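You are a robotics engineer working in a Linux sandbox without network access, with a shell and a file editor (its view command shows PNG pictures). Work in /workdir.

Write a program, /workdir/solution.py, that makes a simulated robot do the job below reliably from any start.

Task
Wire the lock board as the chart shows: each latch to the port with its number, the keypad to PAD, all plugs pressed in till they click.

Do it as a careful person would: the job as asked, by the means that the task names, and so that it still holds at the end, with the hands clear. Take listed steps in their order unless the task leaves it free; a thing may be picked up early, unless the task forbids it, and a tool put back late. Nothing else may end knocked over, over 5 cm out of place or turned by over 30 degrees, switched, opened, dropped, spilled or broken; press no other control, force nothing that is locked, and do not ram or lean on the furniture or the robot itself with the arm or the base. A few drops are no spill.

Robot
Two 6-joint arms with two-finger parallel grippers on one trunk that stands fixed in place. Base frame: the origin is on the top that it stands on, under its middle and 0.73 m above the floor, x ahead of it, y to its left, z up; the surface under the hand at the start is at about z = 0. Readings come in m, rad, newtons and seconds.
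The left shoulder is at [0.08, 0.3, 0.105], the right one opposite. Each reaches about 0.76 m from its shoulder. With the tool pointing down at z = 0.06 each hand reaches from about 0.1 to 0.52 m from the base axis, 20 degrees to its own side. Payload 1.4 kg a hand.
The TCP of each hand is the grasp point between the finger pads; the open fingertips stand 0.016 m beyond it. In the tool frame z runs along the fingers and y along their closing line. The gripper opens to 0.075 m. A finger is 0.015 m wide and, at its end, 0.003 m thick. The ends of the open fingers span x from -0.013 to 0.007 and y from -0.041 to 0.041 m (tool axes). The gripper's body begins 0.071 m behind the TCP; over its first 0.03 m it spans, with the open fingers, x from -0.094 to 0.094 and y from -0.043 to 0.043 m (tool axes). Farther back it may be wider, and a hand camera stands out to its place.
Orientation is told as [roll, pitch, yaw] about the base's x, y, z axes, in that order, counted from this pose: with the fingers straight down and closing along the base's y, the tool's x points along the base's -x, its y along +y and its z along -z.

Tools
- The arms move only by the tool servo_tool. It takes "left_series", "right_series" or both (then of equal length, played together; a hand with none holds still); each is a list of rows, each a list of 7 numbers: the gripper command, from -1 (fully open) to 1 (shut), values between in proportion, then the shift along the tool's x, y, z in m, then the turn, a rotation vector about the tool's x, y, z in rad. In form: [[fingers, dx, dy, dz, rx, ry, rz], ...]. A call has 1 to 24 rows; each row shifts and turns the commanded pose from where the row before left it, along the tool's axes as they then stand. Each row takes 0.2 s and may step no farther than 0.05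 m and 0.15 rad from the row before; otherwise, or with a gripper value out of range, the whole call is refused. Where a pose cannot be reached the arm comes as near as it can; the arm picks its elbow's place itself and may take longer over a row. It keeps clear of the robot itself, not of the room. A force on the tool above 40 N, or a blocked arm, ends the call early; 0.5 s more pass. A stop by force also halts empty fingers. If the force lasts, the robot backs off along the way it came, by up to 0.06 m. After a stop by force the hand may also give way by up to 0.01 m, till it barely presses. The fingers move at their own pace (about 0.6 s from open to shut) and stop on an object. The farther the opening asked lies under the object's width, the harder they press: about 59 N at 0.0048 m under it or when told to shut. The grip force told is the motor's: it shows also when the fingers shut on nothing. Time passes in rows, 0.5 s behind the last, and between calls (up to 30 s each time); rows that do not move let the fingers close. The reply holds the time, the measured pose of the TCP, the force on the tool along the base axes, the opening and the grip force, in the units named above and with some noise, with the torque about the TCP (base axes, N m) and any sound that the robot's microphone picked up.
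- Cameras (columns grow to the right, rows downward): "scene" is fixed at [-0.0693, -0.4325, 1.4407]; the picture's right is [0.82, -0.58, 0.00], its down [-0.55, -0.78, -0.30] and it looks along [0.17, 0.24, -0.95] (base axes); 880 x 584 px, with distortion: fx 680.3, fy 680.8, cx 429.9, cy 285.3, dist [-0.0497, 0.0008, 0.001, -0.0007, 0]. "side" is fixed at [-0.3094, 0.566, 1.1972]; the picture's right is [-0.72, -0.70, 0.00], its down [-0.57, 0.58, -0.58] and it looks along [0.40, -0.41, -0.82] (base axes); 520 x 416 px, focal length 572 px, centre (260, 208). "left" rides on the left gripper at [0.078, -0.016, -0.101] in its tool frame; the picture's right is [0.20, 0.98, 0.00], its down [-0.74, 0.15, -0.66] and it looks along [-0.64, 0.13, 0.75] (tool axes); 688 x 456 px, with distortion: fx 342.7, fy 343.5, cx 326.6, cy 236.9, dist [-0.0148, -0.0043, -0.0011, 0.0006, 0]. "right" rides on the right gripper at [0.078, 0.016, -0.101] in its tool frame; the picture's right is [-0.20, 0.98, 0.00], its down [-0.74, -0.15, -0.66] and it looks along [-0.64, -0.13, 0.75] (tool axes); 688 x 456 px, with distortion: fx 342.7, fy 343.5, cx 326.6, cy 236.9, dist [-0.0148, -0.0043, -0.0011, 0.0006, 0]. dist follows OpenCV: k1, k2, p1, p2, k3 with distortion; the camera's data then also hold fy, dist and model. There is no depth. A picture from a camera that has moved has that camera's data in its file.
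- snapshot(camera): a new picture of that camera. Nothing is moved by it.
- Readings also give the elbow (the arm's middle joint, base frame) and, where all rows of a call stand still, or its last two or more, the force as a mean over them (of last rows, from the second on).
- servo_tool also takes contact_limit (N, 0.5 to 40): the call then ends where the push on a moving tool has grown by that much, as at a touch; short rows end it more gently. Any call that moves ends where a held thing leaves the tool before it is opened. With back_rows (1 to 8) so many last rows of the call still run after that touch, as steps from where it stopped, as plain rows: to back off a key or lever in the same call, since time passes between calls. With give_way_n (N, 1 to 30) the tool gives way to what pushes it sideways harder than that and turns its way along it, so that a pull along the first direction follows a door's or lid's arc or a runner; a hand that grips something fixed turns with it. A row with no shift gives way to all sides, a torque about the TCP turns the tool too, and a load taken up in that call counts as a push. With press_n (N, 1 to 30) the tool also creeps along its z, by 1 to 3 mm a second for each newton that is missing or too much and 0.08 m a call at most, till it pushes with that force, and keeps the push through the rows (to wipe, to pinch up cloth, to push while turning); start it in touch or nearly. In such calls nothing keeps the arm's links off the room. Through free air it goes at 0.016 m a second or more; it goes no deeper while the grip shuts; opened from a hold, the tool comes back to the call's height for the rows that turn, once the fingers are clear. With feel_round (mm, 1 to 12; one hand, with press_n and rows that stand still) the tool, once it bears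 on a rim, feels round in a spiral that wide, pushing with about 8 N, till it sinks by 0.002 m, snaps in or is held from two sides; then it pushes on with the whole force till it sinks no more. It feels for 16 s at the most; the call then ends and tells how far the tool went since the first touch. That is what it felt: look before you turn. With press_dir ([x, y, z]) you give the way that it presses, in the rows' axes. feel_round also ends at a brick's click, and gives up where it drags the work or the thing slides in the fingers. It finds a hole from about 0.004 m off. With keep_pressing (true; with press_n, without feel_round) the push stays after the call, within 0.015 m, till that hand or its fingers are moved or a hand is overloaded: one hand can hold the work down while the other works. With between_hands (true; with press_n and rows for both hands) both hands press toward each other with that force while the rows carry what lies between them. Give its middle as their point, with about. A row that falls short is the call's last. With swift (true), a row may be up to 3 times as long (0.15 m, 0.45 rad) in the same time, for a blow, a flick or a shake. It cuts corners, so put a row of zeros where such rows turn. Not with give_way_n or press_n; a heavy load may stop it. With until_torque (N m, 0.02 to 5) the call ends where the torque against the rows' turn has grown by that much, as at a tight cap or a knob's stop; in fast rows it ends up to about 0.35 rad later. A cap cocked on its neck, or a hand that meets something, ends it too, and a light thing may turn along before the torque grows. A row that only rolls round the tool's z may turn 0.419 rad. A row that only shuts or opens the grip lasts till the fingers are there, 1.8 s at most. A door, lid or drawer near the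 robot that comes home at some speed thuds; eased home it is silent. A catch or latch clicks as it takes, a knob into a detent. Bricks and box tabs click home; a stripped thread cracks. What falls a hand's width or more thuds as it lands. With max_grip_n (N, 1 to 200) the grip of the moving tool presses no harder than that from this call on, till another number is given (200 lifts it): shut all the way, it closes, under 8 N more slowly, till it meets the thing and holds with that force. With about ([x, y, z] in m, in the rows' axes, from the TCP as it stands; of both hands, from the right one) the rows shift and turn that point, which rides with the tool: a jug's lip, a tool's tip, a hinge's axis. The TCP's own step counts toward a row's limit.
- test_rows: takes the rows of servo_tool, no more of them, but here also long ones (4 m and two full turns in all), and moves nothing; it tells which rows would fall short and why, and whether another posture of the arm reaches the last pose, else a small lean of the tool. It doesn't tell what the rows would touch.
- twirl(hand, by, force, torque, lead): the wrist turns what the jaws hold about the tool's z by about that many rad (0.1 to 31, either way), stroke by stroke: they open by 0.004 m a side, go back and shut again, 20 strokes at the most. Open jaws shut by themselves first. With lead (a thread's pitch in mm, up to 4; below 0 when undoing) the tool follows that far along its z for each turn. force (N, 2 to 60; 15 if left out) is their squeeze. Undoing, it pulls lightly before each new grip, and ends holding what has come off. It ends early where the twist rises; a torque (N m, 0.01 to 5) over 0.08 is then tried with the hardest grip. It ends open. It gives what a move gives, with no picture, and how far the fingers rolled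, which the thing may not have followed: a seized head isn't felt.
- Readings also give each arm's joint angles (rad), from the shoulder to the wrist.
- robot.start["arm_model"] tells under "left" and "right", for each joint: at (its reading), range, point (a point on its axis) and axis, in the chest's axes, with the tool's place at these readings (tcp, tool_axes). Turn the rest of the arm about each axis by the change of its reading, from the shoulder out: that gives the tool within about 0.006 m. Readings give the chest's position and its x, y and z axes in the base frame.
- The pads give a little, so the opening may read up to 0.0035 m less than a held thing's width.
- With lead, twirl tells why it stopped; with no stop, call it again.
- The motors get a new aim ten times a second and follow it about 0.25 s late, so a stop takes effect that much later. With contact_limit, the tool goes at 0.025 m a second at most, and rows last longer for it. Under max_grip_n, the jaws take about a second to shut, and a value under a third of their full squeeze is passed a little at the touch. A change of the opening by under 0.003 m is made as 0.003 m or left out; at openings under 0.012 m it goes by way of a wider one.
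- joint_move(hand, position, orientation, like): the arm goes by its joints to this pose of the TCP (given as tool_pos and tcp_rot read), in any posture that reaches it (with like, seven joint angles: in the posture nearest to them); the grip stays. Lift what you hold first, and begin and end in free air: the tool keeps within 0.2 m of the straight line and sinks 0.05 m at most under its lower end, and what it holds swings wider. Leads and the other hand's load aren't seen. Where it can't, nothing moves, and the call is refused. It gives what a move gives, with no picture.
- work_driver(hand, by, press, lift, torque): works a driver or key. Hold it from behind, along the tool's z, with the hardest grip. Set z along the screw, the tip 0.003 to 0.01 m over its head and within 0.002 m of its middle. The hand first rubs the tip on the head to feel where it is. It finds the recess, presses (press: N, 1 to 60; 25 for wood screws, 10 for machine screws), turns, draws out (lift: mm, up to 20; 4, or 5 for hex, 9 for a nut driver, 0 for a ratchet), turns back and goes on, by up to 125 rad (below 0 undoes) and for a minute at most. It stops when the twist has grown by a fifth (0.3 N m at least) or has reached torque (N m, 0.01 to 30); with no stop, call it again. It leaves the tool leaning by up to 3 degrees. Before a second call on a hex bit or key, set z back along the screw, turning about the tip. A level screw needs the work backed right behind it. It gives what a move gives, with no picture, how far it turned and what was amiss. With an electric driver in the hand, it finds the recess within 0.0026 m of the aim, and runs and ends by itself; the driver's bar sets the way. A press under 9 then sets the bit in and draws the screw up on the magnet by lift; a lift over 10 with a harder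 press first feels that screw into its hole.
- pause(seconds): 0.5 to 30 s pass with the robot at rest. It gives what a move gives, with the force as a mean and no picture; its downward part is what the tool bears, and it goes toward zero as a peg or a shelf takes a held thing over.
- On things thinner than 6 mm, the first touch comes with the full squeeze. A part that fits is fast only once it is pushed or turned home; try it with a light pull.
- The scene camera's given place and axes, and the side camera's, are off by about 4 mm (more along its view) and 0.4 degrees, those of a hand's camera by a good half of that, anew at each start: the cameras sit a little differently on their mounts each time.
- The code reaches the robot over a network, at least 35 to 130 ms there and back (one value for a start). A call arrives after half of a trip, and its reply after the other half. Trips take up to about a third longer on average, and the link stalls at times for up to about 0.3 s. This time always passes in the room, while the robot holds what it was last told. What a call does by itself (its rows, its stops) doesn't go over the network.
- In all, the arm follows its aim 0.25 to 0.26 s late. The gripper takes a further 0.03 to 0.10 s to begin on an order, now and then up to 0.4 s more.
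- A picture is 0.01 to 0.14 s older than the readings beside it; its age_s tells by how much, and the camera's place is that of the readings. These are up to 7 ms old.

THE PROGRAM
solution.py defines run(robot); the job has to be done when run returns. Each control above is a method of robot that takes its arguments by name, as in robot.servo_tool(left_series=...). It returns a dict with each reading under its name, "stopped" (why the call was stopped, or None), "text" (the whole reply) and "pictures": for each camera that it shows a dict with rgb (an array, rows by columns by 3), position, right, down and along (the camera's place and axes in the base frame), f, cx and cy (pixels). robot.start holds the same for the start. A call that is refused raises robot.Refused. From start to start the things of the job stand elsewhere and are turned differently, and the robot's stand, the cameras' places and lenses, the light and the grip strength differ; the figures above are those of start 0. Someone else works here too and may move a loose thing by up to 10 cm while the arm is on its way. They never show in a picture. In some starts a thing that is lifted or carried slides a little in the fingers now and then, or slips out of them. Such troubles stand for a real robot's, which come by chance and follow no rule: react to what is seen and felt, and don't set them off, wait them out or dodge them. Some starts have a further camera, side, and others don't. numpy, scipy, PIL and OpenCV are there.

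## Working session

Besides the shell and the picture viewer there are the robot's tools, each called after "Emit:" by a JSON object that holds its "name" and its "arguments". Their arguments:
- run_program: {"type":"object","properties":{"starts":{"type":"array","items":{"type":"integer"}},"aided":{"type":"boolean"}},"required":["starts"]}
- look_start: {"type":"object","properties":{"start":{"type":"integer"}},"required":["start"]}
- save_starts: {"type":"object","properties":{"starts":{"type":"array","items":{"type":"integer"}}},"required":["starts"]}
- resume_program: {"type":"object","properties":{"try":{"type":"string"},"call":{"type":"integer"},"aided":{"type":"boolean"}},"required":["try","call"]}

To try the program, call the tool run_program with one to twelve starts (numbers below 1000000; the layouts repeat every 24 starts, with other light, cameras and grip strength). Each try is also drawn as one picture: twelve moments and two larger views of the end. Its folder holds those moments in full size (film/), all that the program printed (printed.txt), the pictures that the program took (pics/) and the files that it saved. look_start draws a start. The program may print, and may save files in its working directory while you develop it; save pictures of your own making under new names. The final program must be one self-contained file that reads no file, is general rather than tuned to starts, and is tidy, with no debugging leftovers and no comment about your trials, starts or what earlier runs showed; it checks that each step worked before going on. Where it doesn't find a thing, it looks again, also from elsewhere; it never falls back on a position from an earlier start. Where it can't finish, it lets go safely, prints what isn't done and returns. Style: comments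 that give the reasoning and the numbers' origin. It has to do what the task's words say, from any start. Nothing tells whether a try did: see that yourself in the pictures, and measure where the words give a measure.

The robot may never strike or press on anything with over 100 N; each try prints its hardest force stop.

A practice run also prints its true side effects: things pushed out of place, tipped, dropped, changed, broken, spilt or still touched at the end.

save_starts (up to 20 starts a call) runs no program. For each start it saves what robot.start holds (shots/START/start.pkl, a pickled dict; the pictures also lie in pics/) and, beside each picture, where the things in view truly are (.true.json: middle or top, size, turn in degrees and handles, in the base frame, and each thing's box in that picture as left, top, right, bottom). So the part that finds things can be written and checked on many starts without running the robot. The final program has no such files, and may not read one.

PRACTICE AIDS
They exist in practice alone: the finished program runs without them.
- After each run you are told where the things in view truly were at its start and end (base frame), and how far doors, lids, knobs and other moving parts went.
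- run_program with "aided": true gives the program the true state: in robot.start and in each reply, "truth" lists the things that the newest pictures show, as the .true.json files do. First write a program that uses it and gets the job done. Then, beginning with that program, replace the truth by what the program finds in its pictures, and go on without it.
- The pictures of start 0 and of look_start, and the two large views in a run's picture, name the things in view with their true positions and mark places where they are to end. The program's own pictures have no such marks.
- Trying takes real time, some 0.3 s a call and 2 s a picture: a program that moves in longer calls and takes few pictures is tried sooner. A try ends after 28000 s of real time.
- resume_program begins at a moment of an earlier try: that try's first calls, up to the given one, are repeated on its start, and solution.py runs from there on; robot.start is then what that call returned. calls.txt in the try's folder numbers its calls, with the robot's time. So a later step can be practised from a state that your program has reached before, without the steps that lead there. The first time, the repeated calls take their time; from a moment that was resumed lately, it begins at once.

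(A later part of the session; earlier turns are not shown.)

```bash
cd /workdir; cat src/30_plug.py src/33_cord.py src/35_fingers.py
```

```text
# ---------------------------------------------------------------------------
# Plugs in pictures
# ---------------------------------------------------------------------------
# A pose is a pair (axes, place). A plug's own axes: z toward its nose, y across its wider side,
# origin in the middle of its body.

CORNERS = np.array([[a, b, c] for a in (-1, 1) for b in (-1, 1) for c in (-1, 1)], float)


def ring(radius, z):
    a = np.arange(12) * np.pi / 6
    return np.c_[radius * np.cos(a), radius * np.sin(a), np.full(12, z)]


class PlugShape:
    """Body, strain relief, the cord's first bit and the nose as convex parts; sizes in mm."""

    def __init__(self, half, rounding, sleeve, nose):
        self.half, rounding, sleeve, nose = (np.array(v) / 1000 for v in (half, rounding, sleeve, nose))
        end = self.half[2]
        self.tip = end + nose[2]
        bulges = [b / norm(b) for b in (CORNERS[1:] + 1)]
        self.body = np.vstack([CORNERS * (self.half - rounding * (1 - b)) for b in bulges])
        self.sleeve = np.vstack([ring(sleeve[0], -end), ring(sleeve[1], -end - sleeve[3])])
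        self.cord = np.vstack([ring(sleeve[2], -end - sleeve[3]), ring(sleeve[2], -end - sleeve[3] - 0.005)])
        self.nose = CORNERS * [nose[0], nose[1], nose[2] / 2] + [0, 0, end + nose[2] / 2]


SHAPE = {"red": PlugShape((7.0, 7.5, 13.0), 1.7, (4.3, 2.5, 1.75, 9.4), (2.4, 2.4, 9)),
         "blue": PlugShape((7.0, 7.5, 13.0), 1.7, (4.3, 2.5, 1.75, 9.4), (4, 6, 12))}
# Blur and glare let a plug's colour end this many pixels inside its outline, give or take.
SHRINK = 0.35, 0.2


def lying(x, y, yaw, z):
    """Pose of a plug that lies flat with its nose toward the heading `yaw`."""
    nose = heading(yaw)
    return np.array([UP, np.cross(nose, UP), nose]).T, np.array([x, y, z])


def placed(points, pose):
    return points @ pose[0].T + pose[1]


def outline_of(view, points, pose):
    return hull(view.project(placed(points, pose)))


def outline_points(view, shape, pose):
    """The plug's own points that draw its coloured outline, one a pixel, and their normals."""
    parts = shape.body, shape.sleeve, shape.cord
    pixels = [view.project(placed(part, pose)) for part in parts]
    order = [cv2.convexHull(p.astype(np.float32), returnPoints=False)[:, 0] for p in pixels]
    nose = outline_of(view, shape.nose, pose)
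    points, normals = [], []
    for k, part in enumerate(parts):
        corners = pixels[k][order[k]]
        edge = np.roll(corners, -1, 0) - corners
        length = np.linalg.norm(edge, axis=1) + 1e-9
        s = np.arange(0, min(length.sum(), 400))
        i = np.searchsorted(np.cumsum(length), s)
        share = ((s - np.cumsum(length)[i]) / length[i] + 1)[:, None]
        at, normal = corners[i] + share * edge[i], np.c_[edge[i, 1], -edge[i, 0]] / length[i, None]
        keep = np.min([outside(pixels[j][order[j]], at + 1.5 * normal) for j in range(3) if j != k], 0) > 0.4
        keep &= np.min([outside(pixels[j][order[j]], at) for j in range(3) if j != k], 0) > 0.4
        # Near the nose its face may or may not show, and the cord goes on beyond its first bit.
        point = part[order[k]][i] * (1 - share) + part[np.roll(order[k], -1)][i] * share
        keep &= point[:, 2] > shape.cord[:, 2].min() + 1e-4
        if pose[0][:, 2] @ (view.t - pose[1]) > shape.half[2]:
            keep &= outside(nose, at) > 1.5
        points.append(point[keep])
        normals.append(normal[keep])
    return np.vstack(points), np.vstack(normals)


def colour_edges(view, kind, pixels, normals, reach):
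    """How far along the normals the colour ends, within `reach`, and where it clearly does."""
    steps = np.arange(-reach - 2.5, reach + 2.6, 0.5)
    at = (pixels[:, None] + normals[:, None] * steps[:, None]).astype(np.float32)
    rgb = cv2.remap(view.balanced(), at, None, cv2.INTER_LINEAR, borderMode=cv2.BORDER_REPLICATE)
    smooth = (rgb[:, :-2] + rgb[:, 1:-1] + rgb[:, 2:]) / 3
    inner, outer = smooth[:, :-8], smooth[:, 8:]
    share = colour_share(inner, kind)
    ends = (colour_share(outer, kind) < 0.2) & ((share > 0.3) | (share > 0.08) & (outer.sum(2) > 2 * inner.sum(2)))
    level = np.log(rgb + 8)
    steep = np.linalg.norm(level[:, 3:-7] - level[:, 7:-3], axis=2) * ends
    n, i = np.arange(len(pixels)), steep.argmax(1)
    inner, outer = inner[n, i], outer[n, i]
    # The area under the blurred step tells where a sharp one would stand; blur mixes light,
    # which is the grey level to the power 2.2.
    contrast = inner ** 2.2 - outer ** 2.2
    across = rgb[n[:, None], i[:, None] + np.arange(1, 10)] ** 2.2 - outer[:, None] ** 2.2
    area = np.clip((across * contrast[:, None]).sum(2) / ((contrast ** 2).sum(1)[:, None] + 1), -0.2, 1.2).sum(1)
    offset = steps[i + 1] - 0.25 + 0.5 * area
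    return offset, (steep[n, i] > 0.12) & (np.linalg.norm(inner - outer, axis=1) > 10) & (np.abs(offset) < reach + 0.5)


def plug_edges(view, kind, pose, reach):
    """Outline points, the pixels where they are seen and their normals; and how many were sought."""
    points, normals = outline_points(view, SHAPE[kind], pose)
    pixels = view.project(placed(points, pose))
    free = view.free_at(pixels) & view.free_at(pixels - 2 * normals)
    if not free.any():
        return points[:0], pixels[:0], normals[:0], 0
    points, pixels, normals = points[free], pixels[free], normals[free]
    offset, found = colour_edges(view, kind, pixels, normals, reach)
    return points[found], (pixels + normals * offset[:, None])[found], normals[found], len(points)


def fit_plug(view, kind, pose_of, x0, spread, start=None, also=lambda pose: []):
    """Fit pose_of(x) to the plug's outline; `also` adds misfits in units of their noise.

    Also gives the share of the outline that agrees.
    """
    x = np.r_[x0 if start is None else start, SHRINK[0]]
    for reach in (4, 2.5, 1.5):
        points, pixels, normals, sought = plug_edges(view, kind, pose_of(x[:-1]), reach)
        if len(points) < 12:
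            return x[:-1], 0.0

        def off_edges(x):
            return ((view.project(placed(points, pose_of(x[:-1]))) - pixels) * normals).sum(1) - x[-1]

        # Neighbouring points err alike, so it takes nine of them to make one measurement.
        scale = 0.3 * reach
        x = robust_fit(lambda x: np.r_[off_edges(x), np.repeat(also(pose_of(x[:-1])), 9) * scale],
                       np.r_[x0, SHRINK[0]], np.r_[spread, SHRINK[1]] / 3, scale, x, 3)
    return x[:-1], np.exp(-0.5 * (off_edges(x) / 0.7) ** 2).sum() / sought


def cover(view, kind, axes, places):
    """For many poses at once: coloured less uncoloured area under the plug, in square pixels."""
    half, mask = SHAPE[kind].half, view.colour(kind)
    to_camera = np.einsum("nij,ni->nj", axes, view.t - places)
    far = np.linalg.norm(to_camera, axis=1, keepdims=True)
    to_camera /= far
    grid = np.array([[1, a, b] for a in (-0.75, -0.25, 0.25, 0.75) for b in (-0.75, -0.25, 0.25, 0.75)])
    points, areas = [], []
    for k in range(3):                          # the three faces that are turned to the camera
        points.append(np.roll(grid, k, 1) * half * np.where(np.arange(3) == k, np.sign(to_camera), 1)[:, None])
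        areas.append(np.abs(to_camera[:, k:k + 1]) * np.full(16, half.prod() / half[k] / 4))
    # Strain relief and cord count double, the nose against the colour: they tell the ends apart.
    z = np.array([-16, -19, -22, -26, -30, 17, 20]) / 1000
    area = 2 * np.array([22, 19, 16, 13, 13, -8, -8]) * 1e-6
    end_on = np.abs(to_camera[:, 2:])
    side_on = np.sqrt(1 - end_on ** 2)
    points.append(np.broadcast_to(z[:, None] * UP, (len(axes), len(z), 3)))
    areas.append(area * side_on * ((np.abs(z) - half[2]) * side_on > half[0] * end_on))
    world = np.concatenate(points, 1) @ axes.transpose(0, 2, 1) + places[:, None]
    return (view.sample(mask, world) * np.hstack(areas)).sum(1) * (view.f / far[:, 0]) ** 2


class Held:
    """A plug between the pads: its place in the tool frame, and its nose's angle from the fingers'
    direction toward the camera's side. `across` tells that the pads span its wider side."""

    def __init__(self, kind, across, place, angle):
        self.kind, self.across, self.place, self.angle = kind, across, np.array(place, float), angle
        self.pose = rot_y(angle) @ rot_z(0 if across else np.pi / 2), self.place
        self.tip = placed(SHAPE[kind].tip * UP, self.pose)

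    def at(self, place, angle):
        return Held(self.kind, self.across, place, angle)


def fit_held(view, guess, shift, turn):
    """The plug within that shift and turn of the guess, and the fit's quality; the view is in tool axes."""
    def pose_of(x):
        return guess.at(x[:3], x[3]).pose

    x0, steps = np.r_[guess.place * [1, 0, 1], guess.angle], np.linspace(-1, 1, 11)
    grid = x0 + np.array([[a * shift, 0, b * shift, c * turn] for c in steps for a in steps for b in steps])
    axes = Rotation.from_euler("y", grid[:, 3]).as_matrix()
    score = cover(view, guess.kind, axes, grid[:, :3]).reshape(len(steps), -1)
    starts = grid.reshape(len(steps), -1, 4)
    x, quality = max((fit_plug(view, guess.kind, pose_of, x0, [shift, 0.0006, shift, turn], start[k])
                      for start, k in zip(starts, score.argmax(1))), key=lambda fit: fit[1])
    return guess.at(x[:3], x[3]), quality


def attitudes():
    """Axes for every way a plug may stand, nose down first; its body is all but square."""
    return np.array([rot_z(2 * np.pi * k / n) @ rot_y(np.pi - np.radians(tilt)) @ rot_z(np.radians(roll))
                     for tilt, n in ((0, 1), (18, 6), (36, 12), (54, 16), (72, 20), (90, 24), (112, 16))
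                     for k in range(n) for roll in (0, 30, 60)])


ATTITUDES = attitudes()
FLAT = np.array([lying(0, 0, yaw, 0)[0] for yaw in np.arange(32) * np.pi / 16])


class Plug:
    """A plug as seen: its pose and the share of its outline that agreed."""

    def __init__(self, kind, pose, quality):
        self.kind, self.axes, self.place, self.quality = kind, pose[0], pose[1], quality
        self.pose, self.nose = pose, pose[0][:, 2]
        self.flat = abs(self.nose[2]) < 0.15


def lowest(kind, pose):
    return placed(np.vstack([SHAPE[kind].body, SHAPE[kind].nose]), pose)[:, 2].min()


def refine_plug(view, kind, pose, flat=False):
    """The plug near a guessed pose. One that lies flat can only turn about the vertical."""
    ray = pose[1] - view.t
    far = norm(ray)
    frame = np.linalg.svd(ray[None])[2].T

    def pose_of(x):
        return rot(x[3:]) @ pose[0], pose[1] + frame @ x[:3]

    # Most plugs rest on the bench, or on the plate 3 mm above it.
    lean = 0.03 if flat else 0.7
    x, quality = fit_plug(view, kind, pose_of, np.zeros(6), [0.1 * far, 0.02, 0.02, lean, lean, 0.7],
                          also=lambda pose: [(lowest(kind, pose) - 0.001) / 0.003])
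    # A plug that is largely hidden fits too easily.
    shown = view.shows(placed(np.vstack([SHAPE[kind].body, SHAPE[kind].sleeve]), pose_of(x))).mean()
    return Plug(kind, pose_of(x), quality * min(1.0, shown / 0.85))


def either_side(view, plug):
    """The plug as it is or rolled by a quarter, whichever fits better; its sides differ by 1 mm only."""
    fits = [refine_plug(view, plug.kind, (plug.axes @ rot_z(roll), plug.place), plug.flat) for roll in (0, np.pi / 2)]
    return max(fits, key=lambda fit: fit.quality + 0.02 * (fit is fits[0]))


def stands(view, plug):
    """Whether an upright plug is seen at its place, and not raised by the 6 mm that it lacks before its click."""
    def pose_of(x):
        return plug.axes @ rot_z(x[0]), plug.place + x[1] * UP

    x, quality = fit_plug(view, plug.kind, pose_of, np.zeros(2), [0.3, 0.012])
    return quality > 0.45 and x[1] < 0.0035 and view.shows(placed(SHAPE[plug.kind].body, plug.pose)).mean() > 0.7


def are_mates(a, b):
    """Whether two plugs lie as those of an untouched lead do: level, parallel, 48 mm side by side."""
    between = b.place - a.place
    return (a.flat and b.flat and a.nose @ b.nose > 0.97 and abs(norm(between) - 0.048) < 0.006
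            and abs(between @ a.nose) < 0.007)


def plug_at(view, kind, place):
    """The plug that best explains the coloured patch round the line of sight to `place`."""
    shifts = np.array([[a, b] for a in (-1, 0, 1) for b in (-1, 0, 1)]) @ view.R[:, :2].T * 0.003
    best = None
    for axes in (FLAT, ATTITUDES):
        score = cover(view, kind, np.repeat(axes, 9, 0), place + np.tile(shifts, (len(axes), 1))).reshape(-1, 9)
        left = score.max(1)
        for _ in range(1 if axes is FLAT else 4):
            k = left.argmax()
            plug = refine_plug(view, kind, (axes[k], place + shifts[score[k].argmax()]), axes is FLAT)
            # Lying flat is by far the likeliest, so another attitude must fit clearly better.
            if best is None or plug.quality > best.quality + 0.05 * best.flat:
                best = plug
            left[axes[:, :, 2] @ axes[k, :, 2] > 0.93] = -np.inf
        if best.quality > 0.82:
            break
    return either_side(view, best)


def plugs_in(view, kind, wanted=lambda place: True, level=0.012):
    """The plugs in a picture, sought where the colour is as thick as one at about that level."""
    depth = cv2.distanceTransform((view.colour(kind) > 0.2).astype(np.uint8), cv2.DIST_L2, 5)
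    rows, cols = np.nonzero((depth >= cv2.dilate(depth, np.ones((7, 7)))) & (depth > 2.5))
    tried, found = [], []
    for k in np.argsort(-depth[rows, cols]):
        ray = view.rays([cols[k], rows[k]])[0]
        far = (level - view.t[2]) / min(ray[2], -1e-6)
        place = view.t + far * ray
        # A body is 5 to 10 mm from its middle to its outline, a cord 2 mm.
        if (ray[2] > -0.3 or not 0.0045 < depth[rows[k], cols[k]] * far / view.f < 0.015 or not wanted(place)
                or any(norm(place - other) < 0.012 for other in tried)):
            continue
        tried.append(place)
        plug = plug_at(view, kind, place)
        if plug.quality > 0.4:
            found.append(plug)
    found.sort(key=lambda plug: -plug.quality)
    return [plug for k, plug in enumerate(found) if all(norm(plug.place - o.place) > 0.012 for o in found[:k])]
# ---------------------------------------------------------------------------
# Cords in pictures
# ---------------------------------------------------------------------------

CORD_STEP = 0.006
CORD_STEPS = range(46, 54)          # a cord measures 0.3 m from sleeve to sleeve


def cord_end(plug):
    return plug.place + SHAPE[plug.kind].sleeve[:, 2].min() * plug.nose


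def cord_misfit(view, kind, plate):
    """What speaks against a cord at given points: 0 on its colour, 3 well off it, 0.6 if they are hidden."""
    # Over the green board a thin cord is washed out, but still a ridge of its hue.
    level = np.log(view.balanced() + 7)
    hue = level[..., 0 if kind == "red" else 2] - level[..., 1]
    ridge = (hue > 0.08) & (cv2.morphologyEx(hue, cv2.MORPH_TOPHAT, np.ones((9, 9))) > 0.35)
    off = cv2.distanceTransform(np.uint8(~ridge & (view.colour(kind) < -0.5)), cv2.DIST_L2, 5)
    high = np.minimum(cv2.GaussianBlur(off, (0, 0), 0.8) ** 2 / 4, 3) - 0.6
    high *= cv2.erode(view.free, np.ones((5, 5)))
    low = high.copy()
    for x, y, a, b in (BOARD_BOX, KEYPAD_BOX, *LATCH_BOX.values()):
        top = view.project(plate.point(x + a * CORNERS[:, 0], y + b * CORNERS[:, 1]))
        cv2.fillConvexPoly(low, np.round(hull(top)).astype(np.int32), 0.0)
    return lambda points: 0.6 + np.where(points[..., 2] < TOP, view.sample(low, points), view.sample(high, points))


def trace_cord(views, plate, plug, ends):
    """Follow the cord from `plug` through space by a beam search over its bends.

    Gives the likeliest of the plugs `ends` (or None), the cord's points and its misfit a step.
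    """
    bends = np.vstack([np.zeros((1, 2))] + [ring(size, 0)[::skip, :2] for size, skip in ((0.13, 2), (0.3, 1), (0.5, 2))])
    paths, ways, costs = cord_end(plug)[None, None], -plug.nose[None], np.zeros(1)
    misfits, best = [cord_misfit(view, plug.kind, plate) for view in views], (np.inf, None, None)
    doubts = [0.6 * any(are_mates(end, other) for other in ends) for end in ends]
    for step in range(1, CORD_STEPS.stop):
        across = np.cross(ways, np.eye(3)[np.abs(ways).argmin(1)])
        across /= np.linalg.norm(across, axis=1, keepdims=True)
        ways = ways[:, None] + bends @ np.stack([across, np.cross(ways, across)], 1)
        ways /= np.linalg.norm(ways, axis=2, keepdims=True)
        points = paths[:, -1:] + CORD_STEP * ways
        costs = costs[:, None] + (bends ** 2).sum(1) / 0.1 + (np.minimum(points[..., 2] + 0.002, 0) / 0.003) ** 2
        costs += sum(misfit(points) for misfit in misfits) * 2 / len(views)
        # Of paths that end alike only the best is kept, so that the beam stays broad.
        order = np.argsort(costs, axis=None)[:12000]
        cells = np.round(np.dstack([points / 0.003, ways / 0.4]).reshape(-1, 6)[order]) @ 997.0 ** np.arange(-1, 5)
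        i, j = np.unravel_index(order[np.sort(np.unique(cells, return_index=True)[1])[:1500]], costs.shape)
        paths, ways, costs = np.hstack([paths[i], points[i, j, None]]), ways[i, j], costs[i, j]
        for end, doubt in zip(ends, doubts) if step in CORD_STEPS else ():
            total = costs + ((paths[:, -1] - cord_end(end)) ** 2).sum(1) / 0.004 ** 2 + 10 * (1 - ways @ end.nose)
            best = min(best, (total.min() / step + doubt, end, paths[total.argmin()]), key=first)
    if best[0] > costs[0] / step + 0.8:
        best = costs[0] / step, None, paths[0, :np.mean(CORD_STEPS, dtype=int)]
    return best[1], best[2], best[0]
# ---------------------------------------------------------------------------
# The fingers in the hand's own picture
# ---------------------------------------------------------------------------

# A finger's cross-sections (z, x from, x to, y from, y to; y from its pad), fitted to its outline.
FINGER = np.array([[14.2, -5.5, 6.4, 0.0, 2.9],
                   [-12.9, -29.4, 6.7, 0.8, 7.5],
                   [-61.8, -62.4, 7.0, 4.3, 27.8]]) / 1000


def finger_parts(opening):
    return [np.array([[x, s * (opening / 2 + y), z]
                      for z, *xs, y0, y1 in FINGER[k:k + 2] for x in xs for y in (y0, y1)])
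            for s in (1, -1) for k in (0, 1)]


def camera_mount(hand):
    """The hand camera's nominal axes and place in the tool frame, from the robot's data."""
    s = SIDE[hand]
    along = np.array([-0.6428, 0.1332 * s, 0.7544])
    right = np.array([0.2029 * s, 0.9792, 0.0])
    along /= norm(along)
    right -= along * (right @ along)
    right /= norm(right)
    return np.array([right, np.cross(along, right), along]).T, np.array([0.0782, -0.0162 * s, -0.1013])


def finger_outlines(view, mount, opening):
    return [hull(view.project(part, mount)) for part in finger_parts(opening)]


def measure_mount(view, mount, opening):
    """The camera's true place on the hand, from the dark fingers' outline; None if unclear."""
    grey = cv2.GaussianBlur(view.rgb.astype(np.float32).max(2), (0, 0), 0.6)
    R, place = mount
    for reach in (14, 5, 2):
        outlines = finger_outlines(view, (R, place), opening)
        points, normals = (np.vstack(a) for a in zip(*(along_outline(o, 2.0, 1.0) for o in outlines)))
        # The model is good for the fingers' front halves, which lie above the picture's lower third.
        keep = (np.min([outside(o, points + normals) for o in outlines], 0) > 0.5) & (points[:, 1] < 290)
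        steps = np.arange(-reach - 3, reach + 3.1, 0.5)
        edges = []
        for point, normal, v in zip(points[keep], normals[keep], profiles(grey, points[keep], normals[keep], steps)):
            rise = np.where(v[:-4] < 85, np.log(v[4:] + 5) - np.log(v[:-4] + 5), 0)
            i = rise[3:-4].argmax() + 5
            if v[i + 5] > 1.6 * v[i - 5] + 10:
                dark = 1 - np.clip((v[i - 4:i + 5] - v[i - 5]) / (v[i + 5] - v[i - 5]), 0, 1)
                edges.append(point + normal * (steps[i - 4] - 0.25 + 0.5 * dark.sum()))
        if len(edges) < 100:
            return None

        def misfit(place):
            return np.min([outside(o, np.array(edges)) for o in finger_outlines(view, (R, place), opening)], 0)

        place = robust_fit(misfit, mount[1], [0.003] * 3, 0.25 * reach, place)
    return place if np.median(np.abs(misfit(place))) < 0.6 else None
```

```bash
cd /workdir; cat src/20_plate.py; cat dev/dbg.py dev/lg.sh dev/mk.py dev/sv.py dev/env.py
```

```text
# ---------------------------------------------------------------------------
# Pictures
# ---------------------------------------------------------------------------

class View:
    """A picture with its lens and the camera's pose (columns of R: right, down, along)."""

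    def __init__(self, picture):
        self.rgb = np.ascontiguousarray(picture["rgb"])
        self.f = picture["f"]
        self.K = np.array([[self.f, 0, picture["cx"]], [0, picture.get("fy", self.f), picture["cy"]], [0, 0, 1.0]])
        self.dist = np.array(picture.get("dist", np.zeros(5)), float)
        u, _, vt = np.linalg.svd(np.array([picture[k] for k in ("right", "down", "along")]).T)
        self.R, self.t = u @ vt, np.array(picture["position"], float)
        self.free = np.ones(self.rgb.shape[:2], np.float32)     # 0 where the hand hides the room
        self.cues = {}

    def seen_from(self, pose):
        view = copy.copy(self)
        view.R, view.t = pose
        return view

    def project(self, points, pose=None):
        R, t = pose or (self.R, self.t)
        Q = (np.asarray(points, float) - t) @ R
        z = np.maximum(Q[..., 2], 1e-3)
        x, y = np.clip(Q[..., 0] / z, -1.6, 1.6), np.clip(Q[..., 1] / z, -1.6, 1.6)
        k1, k2, p1, p2, k3 = self.dist
        r = x * x + y * y
        g = 1 + r * (k1 + r * (k2 + r * k3))
        uv = np.stack([self.K[0, 0] * (x * g + 2 * p1 * x * y + p2 * (r + 2 * x * x)) + self.K[0, 2],
                       self.K[1, 1] * (y * g + p1 * (r + 2 * y * y) + 2 * p2 * x * y) + self.K[1, 2]], -1)
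        uv[Q[..., 2] < 1e-3] = -1e3
        return uv

    def rays(self, pixels):
        flat = cv2.undistortPoints(np.array(pixels, float).reshape(-1, 1, 2), self.K, self.dist).reshape(-1, 2)
        return np.c_[flat, np.ones(len(flat))] @ self.R.T

    def sample(self, image, points):
        return cv2.remap(image, self.project(points).astype(np.float32), None, cv2.INTER_LINEAR)

    def free_at(self, pixels):
        return map_coordinates(self.free, [pixels[:, 1], pixels[:, 0]], order=0) > 0.5

    def shows(self, points):
        return self.free_at(self.project(np.reshape(points, (-1, 3))))

    def balanced(self):
        """The picture without its colour cast: bench and plate, which fill most of it, are grey."""
        if "grey" not in self.cues:
            image = cv2.GaussianBlur(self.rgb.astype(np.float32), (0, 0), 0.6)
            some = image[::6, ::6].reshape(-1, 3)
            level = some.mean(1)
            grey = some[(level > 60) & (np.ptp(some, axis=1) < 0.25 * level)]
            if len(grey) > 50:
                image /= np.median(grey / grey.mean(1, keepdims=True), 0)
            self.cues["grey"] = image
        return self.cues["grey"]

    def colour(self, kind):
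        """+1 on red or blue, -1 off it, 0 where the hand hides the room."""
        if kind not in self.cues:
            share = colour_share(cv2.GaussianBlur(self.balanced(), (0, 0), 0.6), kind)
            self.cues[kind] = np.clip((share - 0.25) / 0.1, -1, 1)
        return np.where(self.free > 0, self.cues[kind], np.maximum(self.cues[kind], 0))


def colour_share(rgb, kind):
    """How red or blue a colour is, whatever the light; the last terms cancel yellow and teal."""
    r, g, b = np.moveaxis(rgb, -1, 0)
    if kind == "red":
        return (r - g - np.maximum(g - b - 4, 0)) / (r + 7)
    return 1.6 * (b - g - 0.5 * np.maximum(2 * g - r - b, 0)) / (b + 7)


def hull(pixels):
    return cv2.convexHull(pixels.astype(np.float32), clockwise=False)[:, 0].astype(float)


def outside(polygon, pixels):
    """Distance of pixels outside a convex polygon; negative within."""
    edge = np.roll(polygon, -1, 0) - polygon
    normal = np.c_[edge[:, 1], -edge[:, 0]] / (np.linalg.norm(edge, axis=1)[:, None] + 1e-9)
    return (pixels @ normal.T - (polygon * normal).sum(1)).max(1)


def along_outline(polygon, spacing, corner):
    """Points along a convex polygon, `corner` pixels clear of its corners, with outward normals."""
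    rows = [np.zeros((0, 4))]
    for a, b in zip(polygon, np.roll(polygon, -1, 0)):
        length = norm(b - a)
        d = (b - a) / max(length, 1e-9)
        rows += [np.r_[a + s * d, d[1], -d[0]][None] for s in np.arange(corner, min(length, 400) - corner, spacing)]
    rows = np.vstack(rows)
    return rows[:, :2], rows[:, 2:]


def profiles(image, points, normals, steps, order=1):
    at = points[:, None] + normals[:, None] * steps[:, None]
    return map_coordinates(image, [at[..., 1], at[..., 0]], order=order)


def masked_match(image, mask, template, noise):
    """Normalised correlation over the unmasked pixels; 0 where most of the pattern is hidden."""
    def corr(a, b):
        return cv2.matchTemplate(a, b, cv2.TM_CCORR)

    T, I, ones = template - template.mean(), (image - image.mean()) * mask, np.ones_like(template)
    n, sum_i, sum_t = corr(mask, ones) + 1e-3, corr(I, ones), corr(mask, T)
    var_i = np.maximum(corr(I * I, ones) - sum_i ** 2 / n, 0)
    var_t = np.maximum(corr(mask, T * T) - sum_t ** 2 / n, 0)
    score = (corr(I, T) - sum_i * sum_t / n) / np.sqrt((var_i + n * noise ** 2) * var_t + 1e-3)
    return np.where(var_t > 0.55 * (T * T).sum(), score, 0)


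def peak(score):
    """Row and column of the maximum to a fraction of a pixel, and its height (0 on the rim)."""
    i, j = np.unravel_index(score.argmax(), score.shape)
    if not (0 < i < score.shape[0] - 1 and 0 < j < score.shape[1] - 1):
        return i, j, 0.0

    def vertex(a, b, c):
        return 0.5 * (a - c) / min(a - 2 * b + c, -1e-9)

    return i + vertex(*score[i - 1:i + 2, j]), j + vertex(*score[i, j - 1:j + 2]), score[i, j]


# ---------------------------------------------------------------------------
# The lock board
# ---------------------------------------------------------------------------
# Sizes in mm, measured on the part by photogrammetry. The origin lies midway between ports 2
# and 5, x toward the chart, y to the left. Board, latches and keypad end in one plane, TOP.

TOP = 0.018
PORT = {n: (42 - 42 * ((n - 1) % 3), 28 if n <= 3 else -28) for n in range(1, 7)}
LATCH = {n: (62 - 80 * ((n - 1) // 2), 150 if n % 2 else -150) for n in range(1, 7)}
PAD, KEYPAD = (-82, 0), (-165, -97)
# Boxes as centre x, y and half sizes.
PLATE_BOX = (-48, 0, 155, 225)
BOARD_BOX = (-9, 0, 95, 70)
KEYPAD_BOX = (-164.5, -135, 26.5, 55)
LATCH_BOX = {n: (x, 167 * np.sign(y), 26, 35) for n, (x, y) in LATCH.items()}
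# The print's letters as strokes (right, down) in hundredths of their height.
STROKES = {
    "1": [[-23, -27, 5, -41, 3, 41], [-23, 44, 28, 44]],
    "2": [[-24, -28, -14, -40, 3, -42, 18, -37, 24, -21, 17, -6, -16, 24, -28, 41, 26, 41]],
    "3": [[-24, -30, -12, -40, 3, -42, 19, -35, 23, -21, 9, -1, -3, -1, 10, -1, 25, 18, 20, 35, 1, 42,
           -16, 39, -26, 28]],
    "4": [[17, 45, 15, -44, -33, 22, 31, 25]],
    "5": [[22, -42, -21, -41, -23, -2, 3, -9, 20, -3, 27, 18, 19, 36, 3, 42, -13, 40, -25, 30]],
    "6": [[21, -33, 10, -41, -6, -41, -19, -31, -26, -5, -21, 27, -11, 39, 4, 42, 19, 35, 26, 18, 20, 0,
           7, -7, -17, -2, -22, 12]],
    "7": [[-23, -40, 24, -39, -1, 8, -9, 37]],
    "8": [[-5, -2, -14, -5, -22, -23, -16, -36, 0, -40, 15, -36, 23, -25, 12, -3, -15, 0, -25, 21, -18, 36,
           0, 41, 18, 36, 25, 20, 18, 6, 9, -3]],
    "9": [[-20, 32, -10, 38, 4, 39, 18, 30, 24, 9, 20, -26, 12, -37, -2, -40, -18, -35, -24, -17, -19, 0,
           -7, 7, 15, 3, 23, -12]],
    "0": [[-5, -39, -18, -31, -24, -1, -18, 33, 1, 41, 18, 32, 24, 2, 19, -30, 6, -39, -5, -39]],
    "P": [[-30, 40, -31, -41, 11, -40, 25, -33, 30, -19, 25, -1, 9, 6, -30, 7]],
    "A": [[-36, 41, 1, -46, 36, 42], [-24, 18, 24, 17]],
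    "D": [[-32, 39, -33, -40, 6, -39, 27, -26, 33, 1, 25, 28, 6, 39, -35, 39]],
}
MAP_X, MAP_Y, MAP_STEP = 130.0, 250.0, 0.4      # the drawing's upper left corner and pixel size
PLATE_MATCH = 0.24                              # the drawing's correlation with other things stays under this


def draw_plate():
    """The plate seen from above, and its landmarks as boxes that each hold a distinct pattern."""
    fine = MAP_STEP / 3
    image = np.full((round(360 / fine), round(500 / fine), 3), 125, np.uint8)
    marks = []

    def pixel(x, y):
        return round((MAP_Y - y) / fine) + 1, round((MAP_X - x) / fine) + 1

    def box(x, y, a, b, colour):
        cv2.rectangle(image, pixel(x + a, y + b), pixel(x - a, y - b), colour, -1)

    def disc(x, y, radius, colour):
        cv2.circle(image, pixel(x, y), round(radius / fine), colour, -1)

    def letter(name, x, y, height):
        for s in STROKES[name]:
            line = [pixel(x - v * height / 100, y - u * height / 100) for u, v in zip(s[::2], s[1::2])]
            cv2.polylines(image, [np.array(line)], False, (225,) * 3, round(0.186 * height / fine))

    black = (38,) * 3
    box(*PLATE_BOX, (195,) * 3)
    box(*BOARD_BOX, (40, 115, 58))
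    box(*KEYPAD_BOX, (45,) * 3)
    box(71.7, 0, 9.5, 19.6, black)                          # the chip
    for s in (1, -1):
        box(73, 49 * s, 6, 6.9, (200, 175, 115))            # gold pads
        marks += [(73, 49 * s, 10, 11), (71.7, 12 * s, 12.5, 12)]
    for n in range(1, 7):
        raised = {1: 0.5, 4: 0.75}.get(n, 0.0)              # these two stand a little high
        x, y = PORT[n]
        disc(x, y, 3.9, (140,) * 3)
        disc(x, y, 3.1, black)
        letter(str(n), x + raised, 54 * np.sign(y) + 0.27, 20)
        marks += [(x, y, 7, 7), (x, 54 * np.sign(y), 13, 11)]
        x, y = LATCH[n]
        box(*LATCH_BOX[n], (175,) * 3)
        disc(x, y, 3.1, black)
        box(x, 184 * np.sign(y), 14.7, 11.7, (40, 95, 108))
        letter(str(n), x + raised, 184 * np.sign(y) + 0.2, 24.6)
        marks += [(x, y, 7, 7), (x, 184 * np.sign(y), 17.5, 14.5)]
    for x, y in (PAD, KEYPAD):
        box(x, y, 7.2, 5.3, (150,) * 3)
        box(x, y, 6.4, 4.5, black)
        marks.append((x, y, 10.5, 8.5))
    for name, y in zip("PAD", (-25.2, -34.6, -46.6)):
        letter(name, -82, y, 11.5)
    marks.append((-82, -36, 9, 19))
    for n, name in enumerate("1234567890"):
        x, y = -153.2 - 21.8 * (n // 5), -120.8 - 14.48 * (n % 5)
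        box(x, y - 0.3, 8.4, 6.1, (75,) * 3)
        letter(name, x, y, 9.4 if n < 6 else 10)
        marks.append((x, y, 9.5, 7))
    return cv2.resize(image, None, fx=1 / 3, fy=1 / 3, interpolation=cv2.INTER_AREA), marks


PLATE_MAP, MARKS = draw_plate()
MARK_MAP = cv2.GaussianBlur(PLATE_MAP[..., 1].astype(np.float32), (0, 0), 1.0)


class Plate:
    """Where the plate stands in the base frame."""

    def __init__(self, x, y, yaw):
        self.origin, self.yaw, self.R = np.array([x, y, TOP]), yaw, rot_z(yaw)

    def point(self, x, y, z=0.0):
        return self.origin + np.stack(np.broadcast_arrays(x, y, z), -1) @ self.R.T / 1000

    def local(self, points):
        return (points - self.origin) @ self.R * 1000

    def marks_in(self, view, reach):
        """The landmarks found within `reach` mm of where they are expected: points and pixels."""
        grey = view.rgb[..., 1].astype(np.float32)
        leads = np.maximum(view.colour("red"), view.colour("blue")) > 0.2
        free = view.free * (1 - cv2.dilate(leads.astype(np.float32), np.ones((5, 5))))
        points, pixels = [], []
        for x, y, a, b in MARKS:
            if not view.shows(self.point(x, y))[0]:
                continue
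            i, j, a, b, n = (round(v / MAP_STEP) for v in (MAP_X - x, MAP_Y - y, a, b, reach))
            rows, cols = np.mgrid[i - a - n:i + a + n + 1, j - b - n:j + b + n + 1]
            grid = self.point(MAP_X - rows * MAP_STEP, MAP_Y - cols * MAP_STEP)
            mask = (view.sample(free, grid) > 0.99).astype(np.float32)
            di, dj, score = peak(masked_match(view.sample(grey, grid), mask,
                                              MARK_MAP[i - a:i + a + 1, j - b:j + b + 1], 4.0))
            if score > 0.7:
                points.append(self.point(x, y))
                pixels.append(view.project(self.point(x - (di - n) * MAP_STEP, y - (dj - n) * MAP_STEP)))
        return np.reshape(points, (-1, 3)), np.reshape(pixels, (-1, 2))


def plate_pattern(rgb):
    """Greenness and lightness against the surroundings; both bear shade and exposure."""
    level = np.log(rgb.astype(np.float32) + 12)
    pattern = np.dstack([1.5 * np.maximum(level[..., 1] - level[..., 0] - 0.1, 0), level.mean(2)])
    return pattern - cv2.GaussianBlur(pattern, (0, 0), 6)


def search_plate(views, centre, reach, turns):
    """The best match of the whole plate within `reach` (x, y) of `centre`, and its score."""
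    step = 2.0
    small = cv2.resize(PLATE_MAP, None, fx=MAP_STEP / step, fy=MAP_STEP / step, interpolation=cv2.INTER_AREA)
    template = plate_pattern(small)
    n, m = (round(r * 1000 / step) for r in reach)
    rows, cols = np.mgrid[-n:small.shape[0] + n, -m:small.shape[1] + m]
    edge = (step - MAP_STEP) / 2
    best = None, -1.0
    for yaw in turns:
        guess = Plate(centre[0], centre[1], yaw)
        grid = guess.point(MAP_X - edge - rows * step, MAP_Y - edge - cols * step)
        score = 0
        for view in views:
            seen = cv2.erode((view.sample(view.free, grid) > 0.99).astype(np.float32), np.ones((5, 5)))
            pattern = plate_pattern(view.sample(cv2.GaussianBlur(view.balanced(), (0, 0), 0.8), grid))
            score = score + cv2.matchTemplate(pattern * seen[..., None], template, cv2.TM_CCORR_NORMED)
        i, j, top = peak(score / len(views))
        if top > best[1]:
            best = Plate(*guess.point((n - i) * step, (m - j) * step)[:2], yaw), top
    return best


def find_plate(pictures):
    """The plate anywhere before the robot, and its score: from above, or else from the side."""
    best = None, -1.0
    for camera in ("scene", "side"):
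        if camera in pictures and best[1] < PLATE_MATCH:
            found = search_plate([View(pictures[camera])], (0.4, 0.05), (0.15, 0.35), np.radians(np.arange(-12, 13, 2)))
            best = max(best, found, key=lambda match: match[1])
    return best


import pickle, time, traceback, os, functools
np.set_printoptions(precision=1, suppress=True, linewidth=220)
D = np.degrees
G = dict(calls=0, t=0.0, n=0, job=None, w0=time.time(), view=None, truth=None)

def log(*a):
    with open("log.txt", "a") as f:
        print(f"[{G['calls']:4d} {G['t']:6.1f} w{time.time() - G['w0']:4.0f}]", *a, file=f)

class Proxy:
    def __init__(self, robot):
        self._r = robot; self.start = robot.start; self.Refused = robot.Refused
    def __getattr__(self, name):
        def call(**kw):
            r = getattr(self._r, name)(**kw)
            G['calls'] += 1; G['t'] = r.get("time_s", G['t'])
            if r.get("heard") or r.get("stopped"): log("   !!", name, "heard", r.get("heard"), "stopped", r.get("stopped"))
            if name == "snapshot": G['truth'] = r.get("truth")
            return r
        return call

def loc(p): return G['job'].room.plate.local(p) + [0, 0, 18]
def hs(h): return f"(x{h.place[0]*1000:.1f} y{h.place[1]*1000:.1f} z{h.place[2]*1000:.1f} a{D(h.angle):.0f}{'' if h.across else ' n'})"
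def ps(p): return f"{p.kind[0]}{loc(p.place)} hd{D(np.arctan2(p.nose[1], p.nose[0])):.0f} tl{D(np.arccos(-p.nose[2])):.0f} y{abs(p.axes[2,1]):.1f} q{p.quality:.2f}"
def pos(pose): return f"{loc(pose[0])} f{D(facing_of(pose[1])):.0f} t{D(np.arcsin(pose[1][:, 2] @ heading(facing_of(pose[1])))):.0f} r{D(np.arcsin(pose[1][2, 1])):.0f}"
def near_truth(arm, p):
    out = []
    for t in G['truth'] or []:
        if t["name"].endswith("plug"):
            c = np.array(t["centre"]) + arm.error[8:11]
            if norm(c - p) < 0.025: out.append(f"TRUE{loc(c)} hd{t['yaw'] - 90:.0f} tl{t['tilt']}")
    return " ".join(out)

def wrap_method(cls, name, before=None, after=None):
    old = getattr(cls, name)
    @functools.wraps(old)
    def new(self, *a, **k):
        if before: before(self, *a, **k)
        r = old(self, *a, **k)
        if after: after(self, r, *a, **k)
        return r
    setattr(cls, name, new)

def save_view(arm, view):
    G['n'] += 1; G['view'] = view
    os.makedirs("v", exist_ok=True)
    pickle.dump(dict(png=cv2.imencode(".png", view.rgb)[1], K=view.K, dist=view.dist, R=view.R, t=view.t, hand=arm.hand, mount=arm.mount,
                     opening=arm.opening, truth=G['truth'], error=arm.error.copy(), q=arm.q, command=arm.command, plate=(G['job'].room.plate.origin, G['job'].room.plate.yaw), pose=arm.pose), open(f"v/{G['n']:03d}.pkl", "wb"))

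_sp = Arm.sight_plate
def sight(self, view, plate):
    p0 = self.at(GRIP); n = _sp(self, view, plate); save_view(self, view)
    log(f"  v{G['n']} {self.hand} {pos(self.pose)} marks {n} d{(self.at(GRIP) - p0) * 1000}", f"TIP {loc(self.at(G['tip']))}" if G.get('tip') is not None else "")
    return n
Arm.sight_plate = sight

_fh = fit_held
def fit_held(view, guess, *a):
    h, q = _fh(view, guess, *a); arm = G['job'].active
    log(f"    held {hs(h)} q{q:.2f} guess {hs(guess)} open {arm.opening*1000:.1f}/{arm.squeeze} tip {loc(arm.at(h.tip))} mid {loc(arm.at(h.place))}", near_truth(arm, arm.at(h.place)))
    return h, q

_pi = plugs_in
def plugs_in(*a, **k):
    t = time.process_time(); r = _pi(*a, **k)
    log(f"    plugs ({time.process_time() - t:.1f}s)", "; ".join(ps(p) for p in r)[:400]); return r

def checkpoint(job, *a):
    job.pending = list(a) if isinstance(a[0], Planner) else None
    if job.pending: a[0].known = {}
    robot = job.robot
    job.robot = None
    for arm in job.arms.values(): arm.robot = None; arm.open_view.rgb = arm.open_view.rgb[:1, :1]; arm.reply = {k: v for k, v in arm.reply.items() if k != "pictures"}
    def plain(o):
        if isinstance(o, (Job, Arm, Room, Plate, Plug, Planner, Held, View)): return ("OBJ", type(o).__name__, id(o), plain(o.__dict__))
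        if isinstance(o, dict): return {k: plain(v) for k, v in o.items()}
        if isinstance(o, list): return [plain(v) for v in o]
        return o
    pickle.dump((plain(job), G['calls'], G['n']), open(f"cp{G['calls']:04d}.pkl", "wb"))
    job.robot = robot
    for arm in job.arms.values(): arm.robot = robot
    log("  cp") if job.pending else log("=== CONNECT", *a)

def restore(path, robot):
    data, G['calls'], G['n'] = pickle.load(open(path, "rb")); made = {}
    def live(o):
        if isinstance(o, tuple) and len(o) == 4 and isinstance(o[0], str) and o[0] == "OBJ":
            if o[2] not in made:
                cls = globals()[o[1]]; made[o[2]] = cls.__new__(cls); made[o[2]].__dict__.update(live(o[3]))
            return made[o[2]]
        if isinstance(o, dict): return {k: live(v) for k, v in o.items()}
        if isinstance(o, list): return [live(v) for v in o]
        return o
    job = live(data); job.robot = robot
    for arm in job.arms.values(): arm.robot = robot
    return job

wrap_method(Job, "connect", before=checkpoint)
wrap_method(Job, "seat", before=checkpoint)
wrap_method(Job, "prepare", after=lambda s, r: log("plate", s.room.plate.origin * 1000, D(s.room.plate.yaw), "chart", s.room.chart, "spots", len(s.spots), "mounts", [a.mount[1] * 1000 for a in s.arms.values()]))
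wrap_method(Job, "best_of", after=lambda s, r, plugs, *a: log(f"  best of {len(plugs)}: {r[0]:.1f}", *((ps(r[1]), r[2].arm.hand, pos(r[3].pose)) if r[1] else ())))
wrap_method(Job, "track", after=lambda s, r, *a: log("    track", ps(r), near_truth(s.active, r.place)))
wrap_method(Job, "turn", before=lambda s, arm, t, h: log(f"  TURN {hs(t.held)} -> {D(t.angle):.0f} at {loc(t.spot)} way {t.way} tilts {D(np.array(t.tilts))}"))
wrap_method(Job, "insert", before=lambda s, arm, socket, held, facing, *a: log(f"  INSERT {socket} {hs(held)} facing {D(facing):.0f}"))
wrap_method(Job, "recover", before=lambda s: log("  RECOVER", traceback.format_exc().strip().splitlines()[-1] if "Setback" in traceback.format_exc().strip().splitlines()[-1] else traceback.format_exc()))
wrap_method(Planner, "grasp", after=lambda s, r, plug, *a, **k: k.get("near") is not None and log(f"    grasp {r[0]:.1f}", *((pos(r[1].pose), hs(r[1].held), r[1].opening) if r[1] else ())))
def bear_log(arm, r, poses, point, force, *a):
    log("      bear", force, "aim", loc(poses[-1][0] + poses[-1][1] @ point), "got", loc(arm.at(point)), "F", np.array(arm.reply[arm.hand + "_ft_force"]), "rot", D(rot_vector(arm.pose[1] @ poses[-1][1].T)))
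wrap_method(Arm, "bear", after=bear_log)
wrap_method(Arm, "land", before=lambda s, q, d, point: G.update(tip=point), after=lambda s, r, q, d, point: log("      land", loc(s.at(point)), "F", np.array(s.reply[s.hand + "_ft_force"])))
wrap_method(Job, "enter", after=lambda s, r, *a: G.update(tip=None))
wrap_method(Job, "fetch", before=lambda s, end, *a: log("  FETCH", ps(end)))
_pf = plan_fetch
def plan_fetch(room, arm, cord, landing):
    r = _pf(room, arm, cord, landing); log("    fetch plan", arm.hand, loc(landing), f"{r[0]:.1f}", pos(r[1][1]) if r[1] else ""); return r
_tc = trace_cord
def trace_cord(*a):
    r = _tc(*a); log(f"    trace {ps(r[0]) if r[0] else None} steps {len(r[1]) - 1} misfit {r[2]:.2f} last {loc(r[1][-1])} zmax {r[1][:, 2].max() * 1000:.0f}"); return r
_cg = Job.check_grip
def check_grip(arm):
    if not 0.0122 < arm.opening < 0.0157: log("    bad grip", arm.opening)
    _cg(arm)
Job.check_grip = staticmethod(check_grip)
wrap_method(Job, "gauged", after=lambda s, r, arm, held: log("    GAUGED", hs(r), "tip", loc(arm.at(r.tip))))
_route = Room.route
def route(self, arm, goal, height):
    j, g = _route(self, arm, goal, height)
    if g < 0.008: log(f"    route gap {g*1000:.0f}")
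    return j, g
Room.route = route

_fp = find_plate
def find_plate(p):
    r = _fp(p); log(f"  plate score {r[1]:.2f}"); return r
_st = stands
def stands(view, plug):
    x, q = fit_plug(view, plug.kind, lambda x: (plug.axes @ rot_z(x[0]), plug.place + x[1] * UP), np.zeros(2), [0.3, 0.012])
    r = _st(view, plug); log(f"    stands {r} {loc(plug.place)} dz {x[1] * 1000:.1f} q{q:.2f}"); return r

class Enough(BaseException): pass

def run(robot):
    robot = Proxy(robot); G['w0'] = time.time()
    try:
        if RESUME:
            job = G['job'] = restore(RESUME, robot)
        else:
            job = G['job'] = Job(robot)
        if LIMIT:
            count = [0]
            def stop(*a):
                count[0] += 1
                if count[0] > LIMIT: checkpoint(job, "stop"); raise Enough
            wrap_method(Job, "connect", before=stop)
        if not RESUME: job.prepare()
        elif getattr(job, "pending", None):
            job.attempt(job.seat, *job.pending)
        job.work()
    except Enough:
        pass
    except Exception:
        log(traceback.format_exc()); print(traceback.format_exc()[-150:])
    log("END seated", list(job.room.seated)); print("seated", len(job.room.seated), "t", G['t'], "wall", round(time.time() - G['w0']))
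#!/bin/bash
# lg.sh RUN [grep-args]
sed 's/ w *[0-9]*\]/]/; s/  */ /g; s/ guess ([^)]*)//; s/ mid \[[^]]*\]//; s/ rot \[[^]]*\]//' /workdir/runs/$1/log.txt | cut -c1-${W:-170}
# usage: mk.py [limit] [checkpoint]   (debug build)    |   mk.py final
import glob,sys
a=sys.argv[1:]
files=sorted(glob.glob('/workdir/src/[0-8]*.py'))
if a and a[0]=='final':
    text="\n\n\n".join(open(f).read().strip("\n") for f in files+['/workdir/src/90_run.py'])+"\n"
else:
    text="\n\n\n".join(open(f).read().strip("\n") for f in files+['/workdir/dev/dbg.py']+a[2:])+"\n"
    text+=f"LIMIT={int(a[0]) if a else 0}\nRESUME={('/workdir/runs/'+a[1]) if len(a)>1 and a[1]!='-' else None!r}\n"
compile(text,'solution.py','exec')
open('/workdir/solution.py','w').write(text)
print(len(text.splitlines()),'lines')
# show saved views: sv.py RUN n n n [crop]
from env import *
def loadv(run,n):
    d=pickle.load(open(glob.glob(f'/workdir/runs/{run}/v/{n:03d}.pkl')[0],'rb')); v=View.__new__(View)
    v.rgb=cv2.imdecode(d['png'],1); v.K,v.dist,v.R,v.t=d['K'],d['dist'],d['R'],d['t']; v.f=v.K[0,0]; v.cues={}; v.d=d
    v.free=np.ones(v.rgb.shape[:2],np.float32)
    for polygon in finger_outlines(v,d['mount'],d['opening']): cv2.fillConvexPoly(v.free,np.round(polygon).astype(np.int32),0.0)
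    v.free[355:]=0
    return v
def crop(v,k=2.5):
    im=cv2.resize(logshow(v.rgb)[120:310,250:420],None,fx=k,fy=k,interpolation=cv2.INTER_CUBIC); return im
if __name__=='__main__':
    run=sys.argv[1]; c='crop' in sys.argv; ims=[]
    for n in [int(a) for a in sys.argv[2:] if a!='crop']:
        v=loadv(run,n); im=crop(v) if c else v.rgb[:370,:,::-1].copy()
        cv2.putText(im,str(n),(5,20),0,.7,(0,255,255),2); ims.append(im)
    grid(ims,4 if c else 2)
import glob,json,pickle,time,sys
for _f in sorted(glob.glob('/workdir/src/[0-8]*.py')): exec(compile(open(_f).read(),_f,'exec'))
np.set_printoptions(precision=4,suppress=True,linewidth=200)
from grid import grid
def load(s): return pickle.load(open(f'/workdir/shots/{s}/start.pkl','rb'))
def loadview(f):
    c=json.load(open(f[:-4]+'.json')); c['rgb']=cv2.imread(f)[:,:,::-1].copy(); return View(c)
def drawplug(view,kind,pose,im,k=1,o=(0,0)):
    s=SHAPE[kind]
    for P,col in((s.body,(0,255,0)),(s.sleeve,(255,255,0)),(s.nose,(0,255,255))):
        cv2.polylines(im,[(((outline_of(view,P,pose)-o+.5)*k-.5)*8).astype(np.int32)],True,col,1,cv2.LINE_AA,3)
def loadkept(f):
    d=pickle.load(open(f,'rb')); v=View.__new__(View)
    v.rgb,v.K,v.dist,v.R,v.t=d['rgb'],d['K'],d['dist'],d['R'],d['t']; v.free=d['free'].astype(np.float32); v.f=v.K[0,0]; v.cues={}; v.extra=d['extra']
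    return v
def logshow(rgb):
    g=np.log(rgb[...,::-1].astype(np.float32)+4)-np.log(4); return np.clip(g/np.log(55)*255,0,255).astype(np.uint8)
D=np.degrees; Rd=np.radians
def scatter(x,y,title='',lim=None,size=(420,300),cols=None):
    im=np.full((size[1],size[0],3),255,np.uint8)
    x0,x1,y0,y1=lim or (min(x),max(x),min(y),max(y))
    P=lambda a,b:(int((a-x0)/(x1-x0)*size[0]),int((y1-b)/(y1-y0)*size[1]))
    st=lambda r:10**np.floor(np.log10(r/2.01))/2*(1 if r/10**np.floor(np.log10(r/2.01))<8 else 2)
    for a in np.arange(np.ceil(x0/st(x1-x0)),x1/st(x1-x0))*st(x1-x0): cv2.line(im,P(a,y0),P(a,y1),(150,)*3 if abs(a)<1e-9 else (225,)*3); cv2.putText(im,f'{a:g}',(P(a,0)[0]+1,size[1]-3),0,.35,(0,0,0))
    for b in np.arange(np.ceil(y0/st(y1-y0)),y1/st(y1-y0))*st(y1-y0): cv2.line(im,P(x0,b),P(x1,b),(150,)*3 if abs(b)<1e-9 else (225,)*3); cv2.putText(im,f'{b:g}',(2,P(0,b)[1]-2),0,.35,(0,0,0))
    for i,(a,b) in enumerate(zip(x,y)): cv2.circle(im,P(a,b),2,cols[i] if cols else (200,0,0),-1)
    cv2.putText(im,title,(40,15),0,.5,(0,0,200)); cv2.rectangle(im,(0,0),(size[0]-1,size[1]-1),(0,0,0)); return im
```

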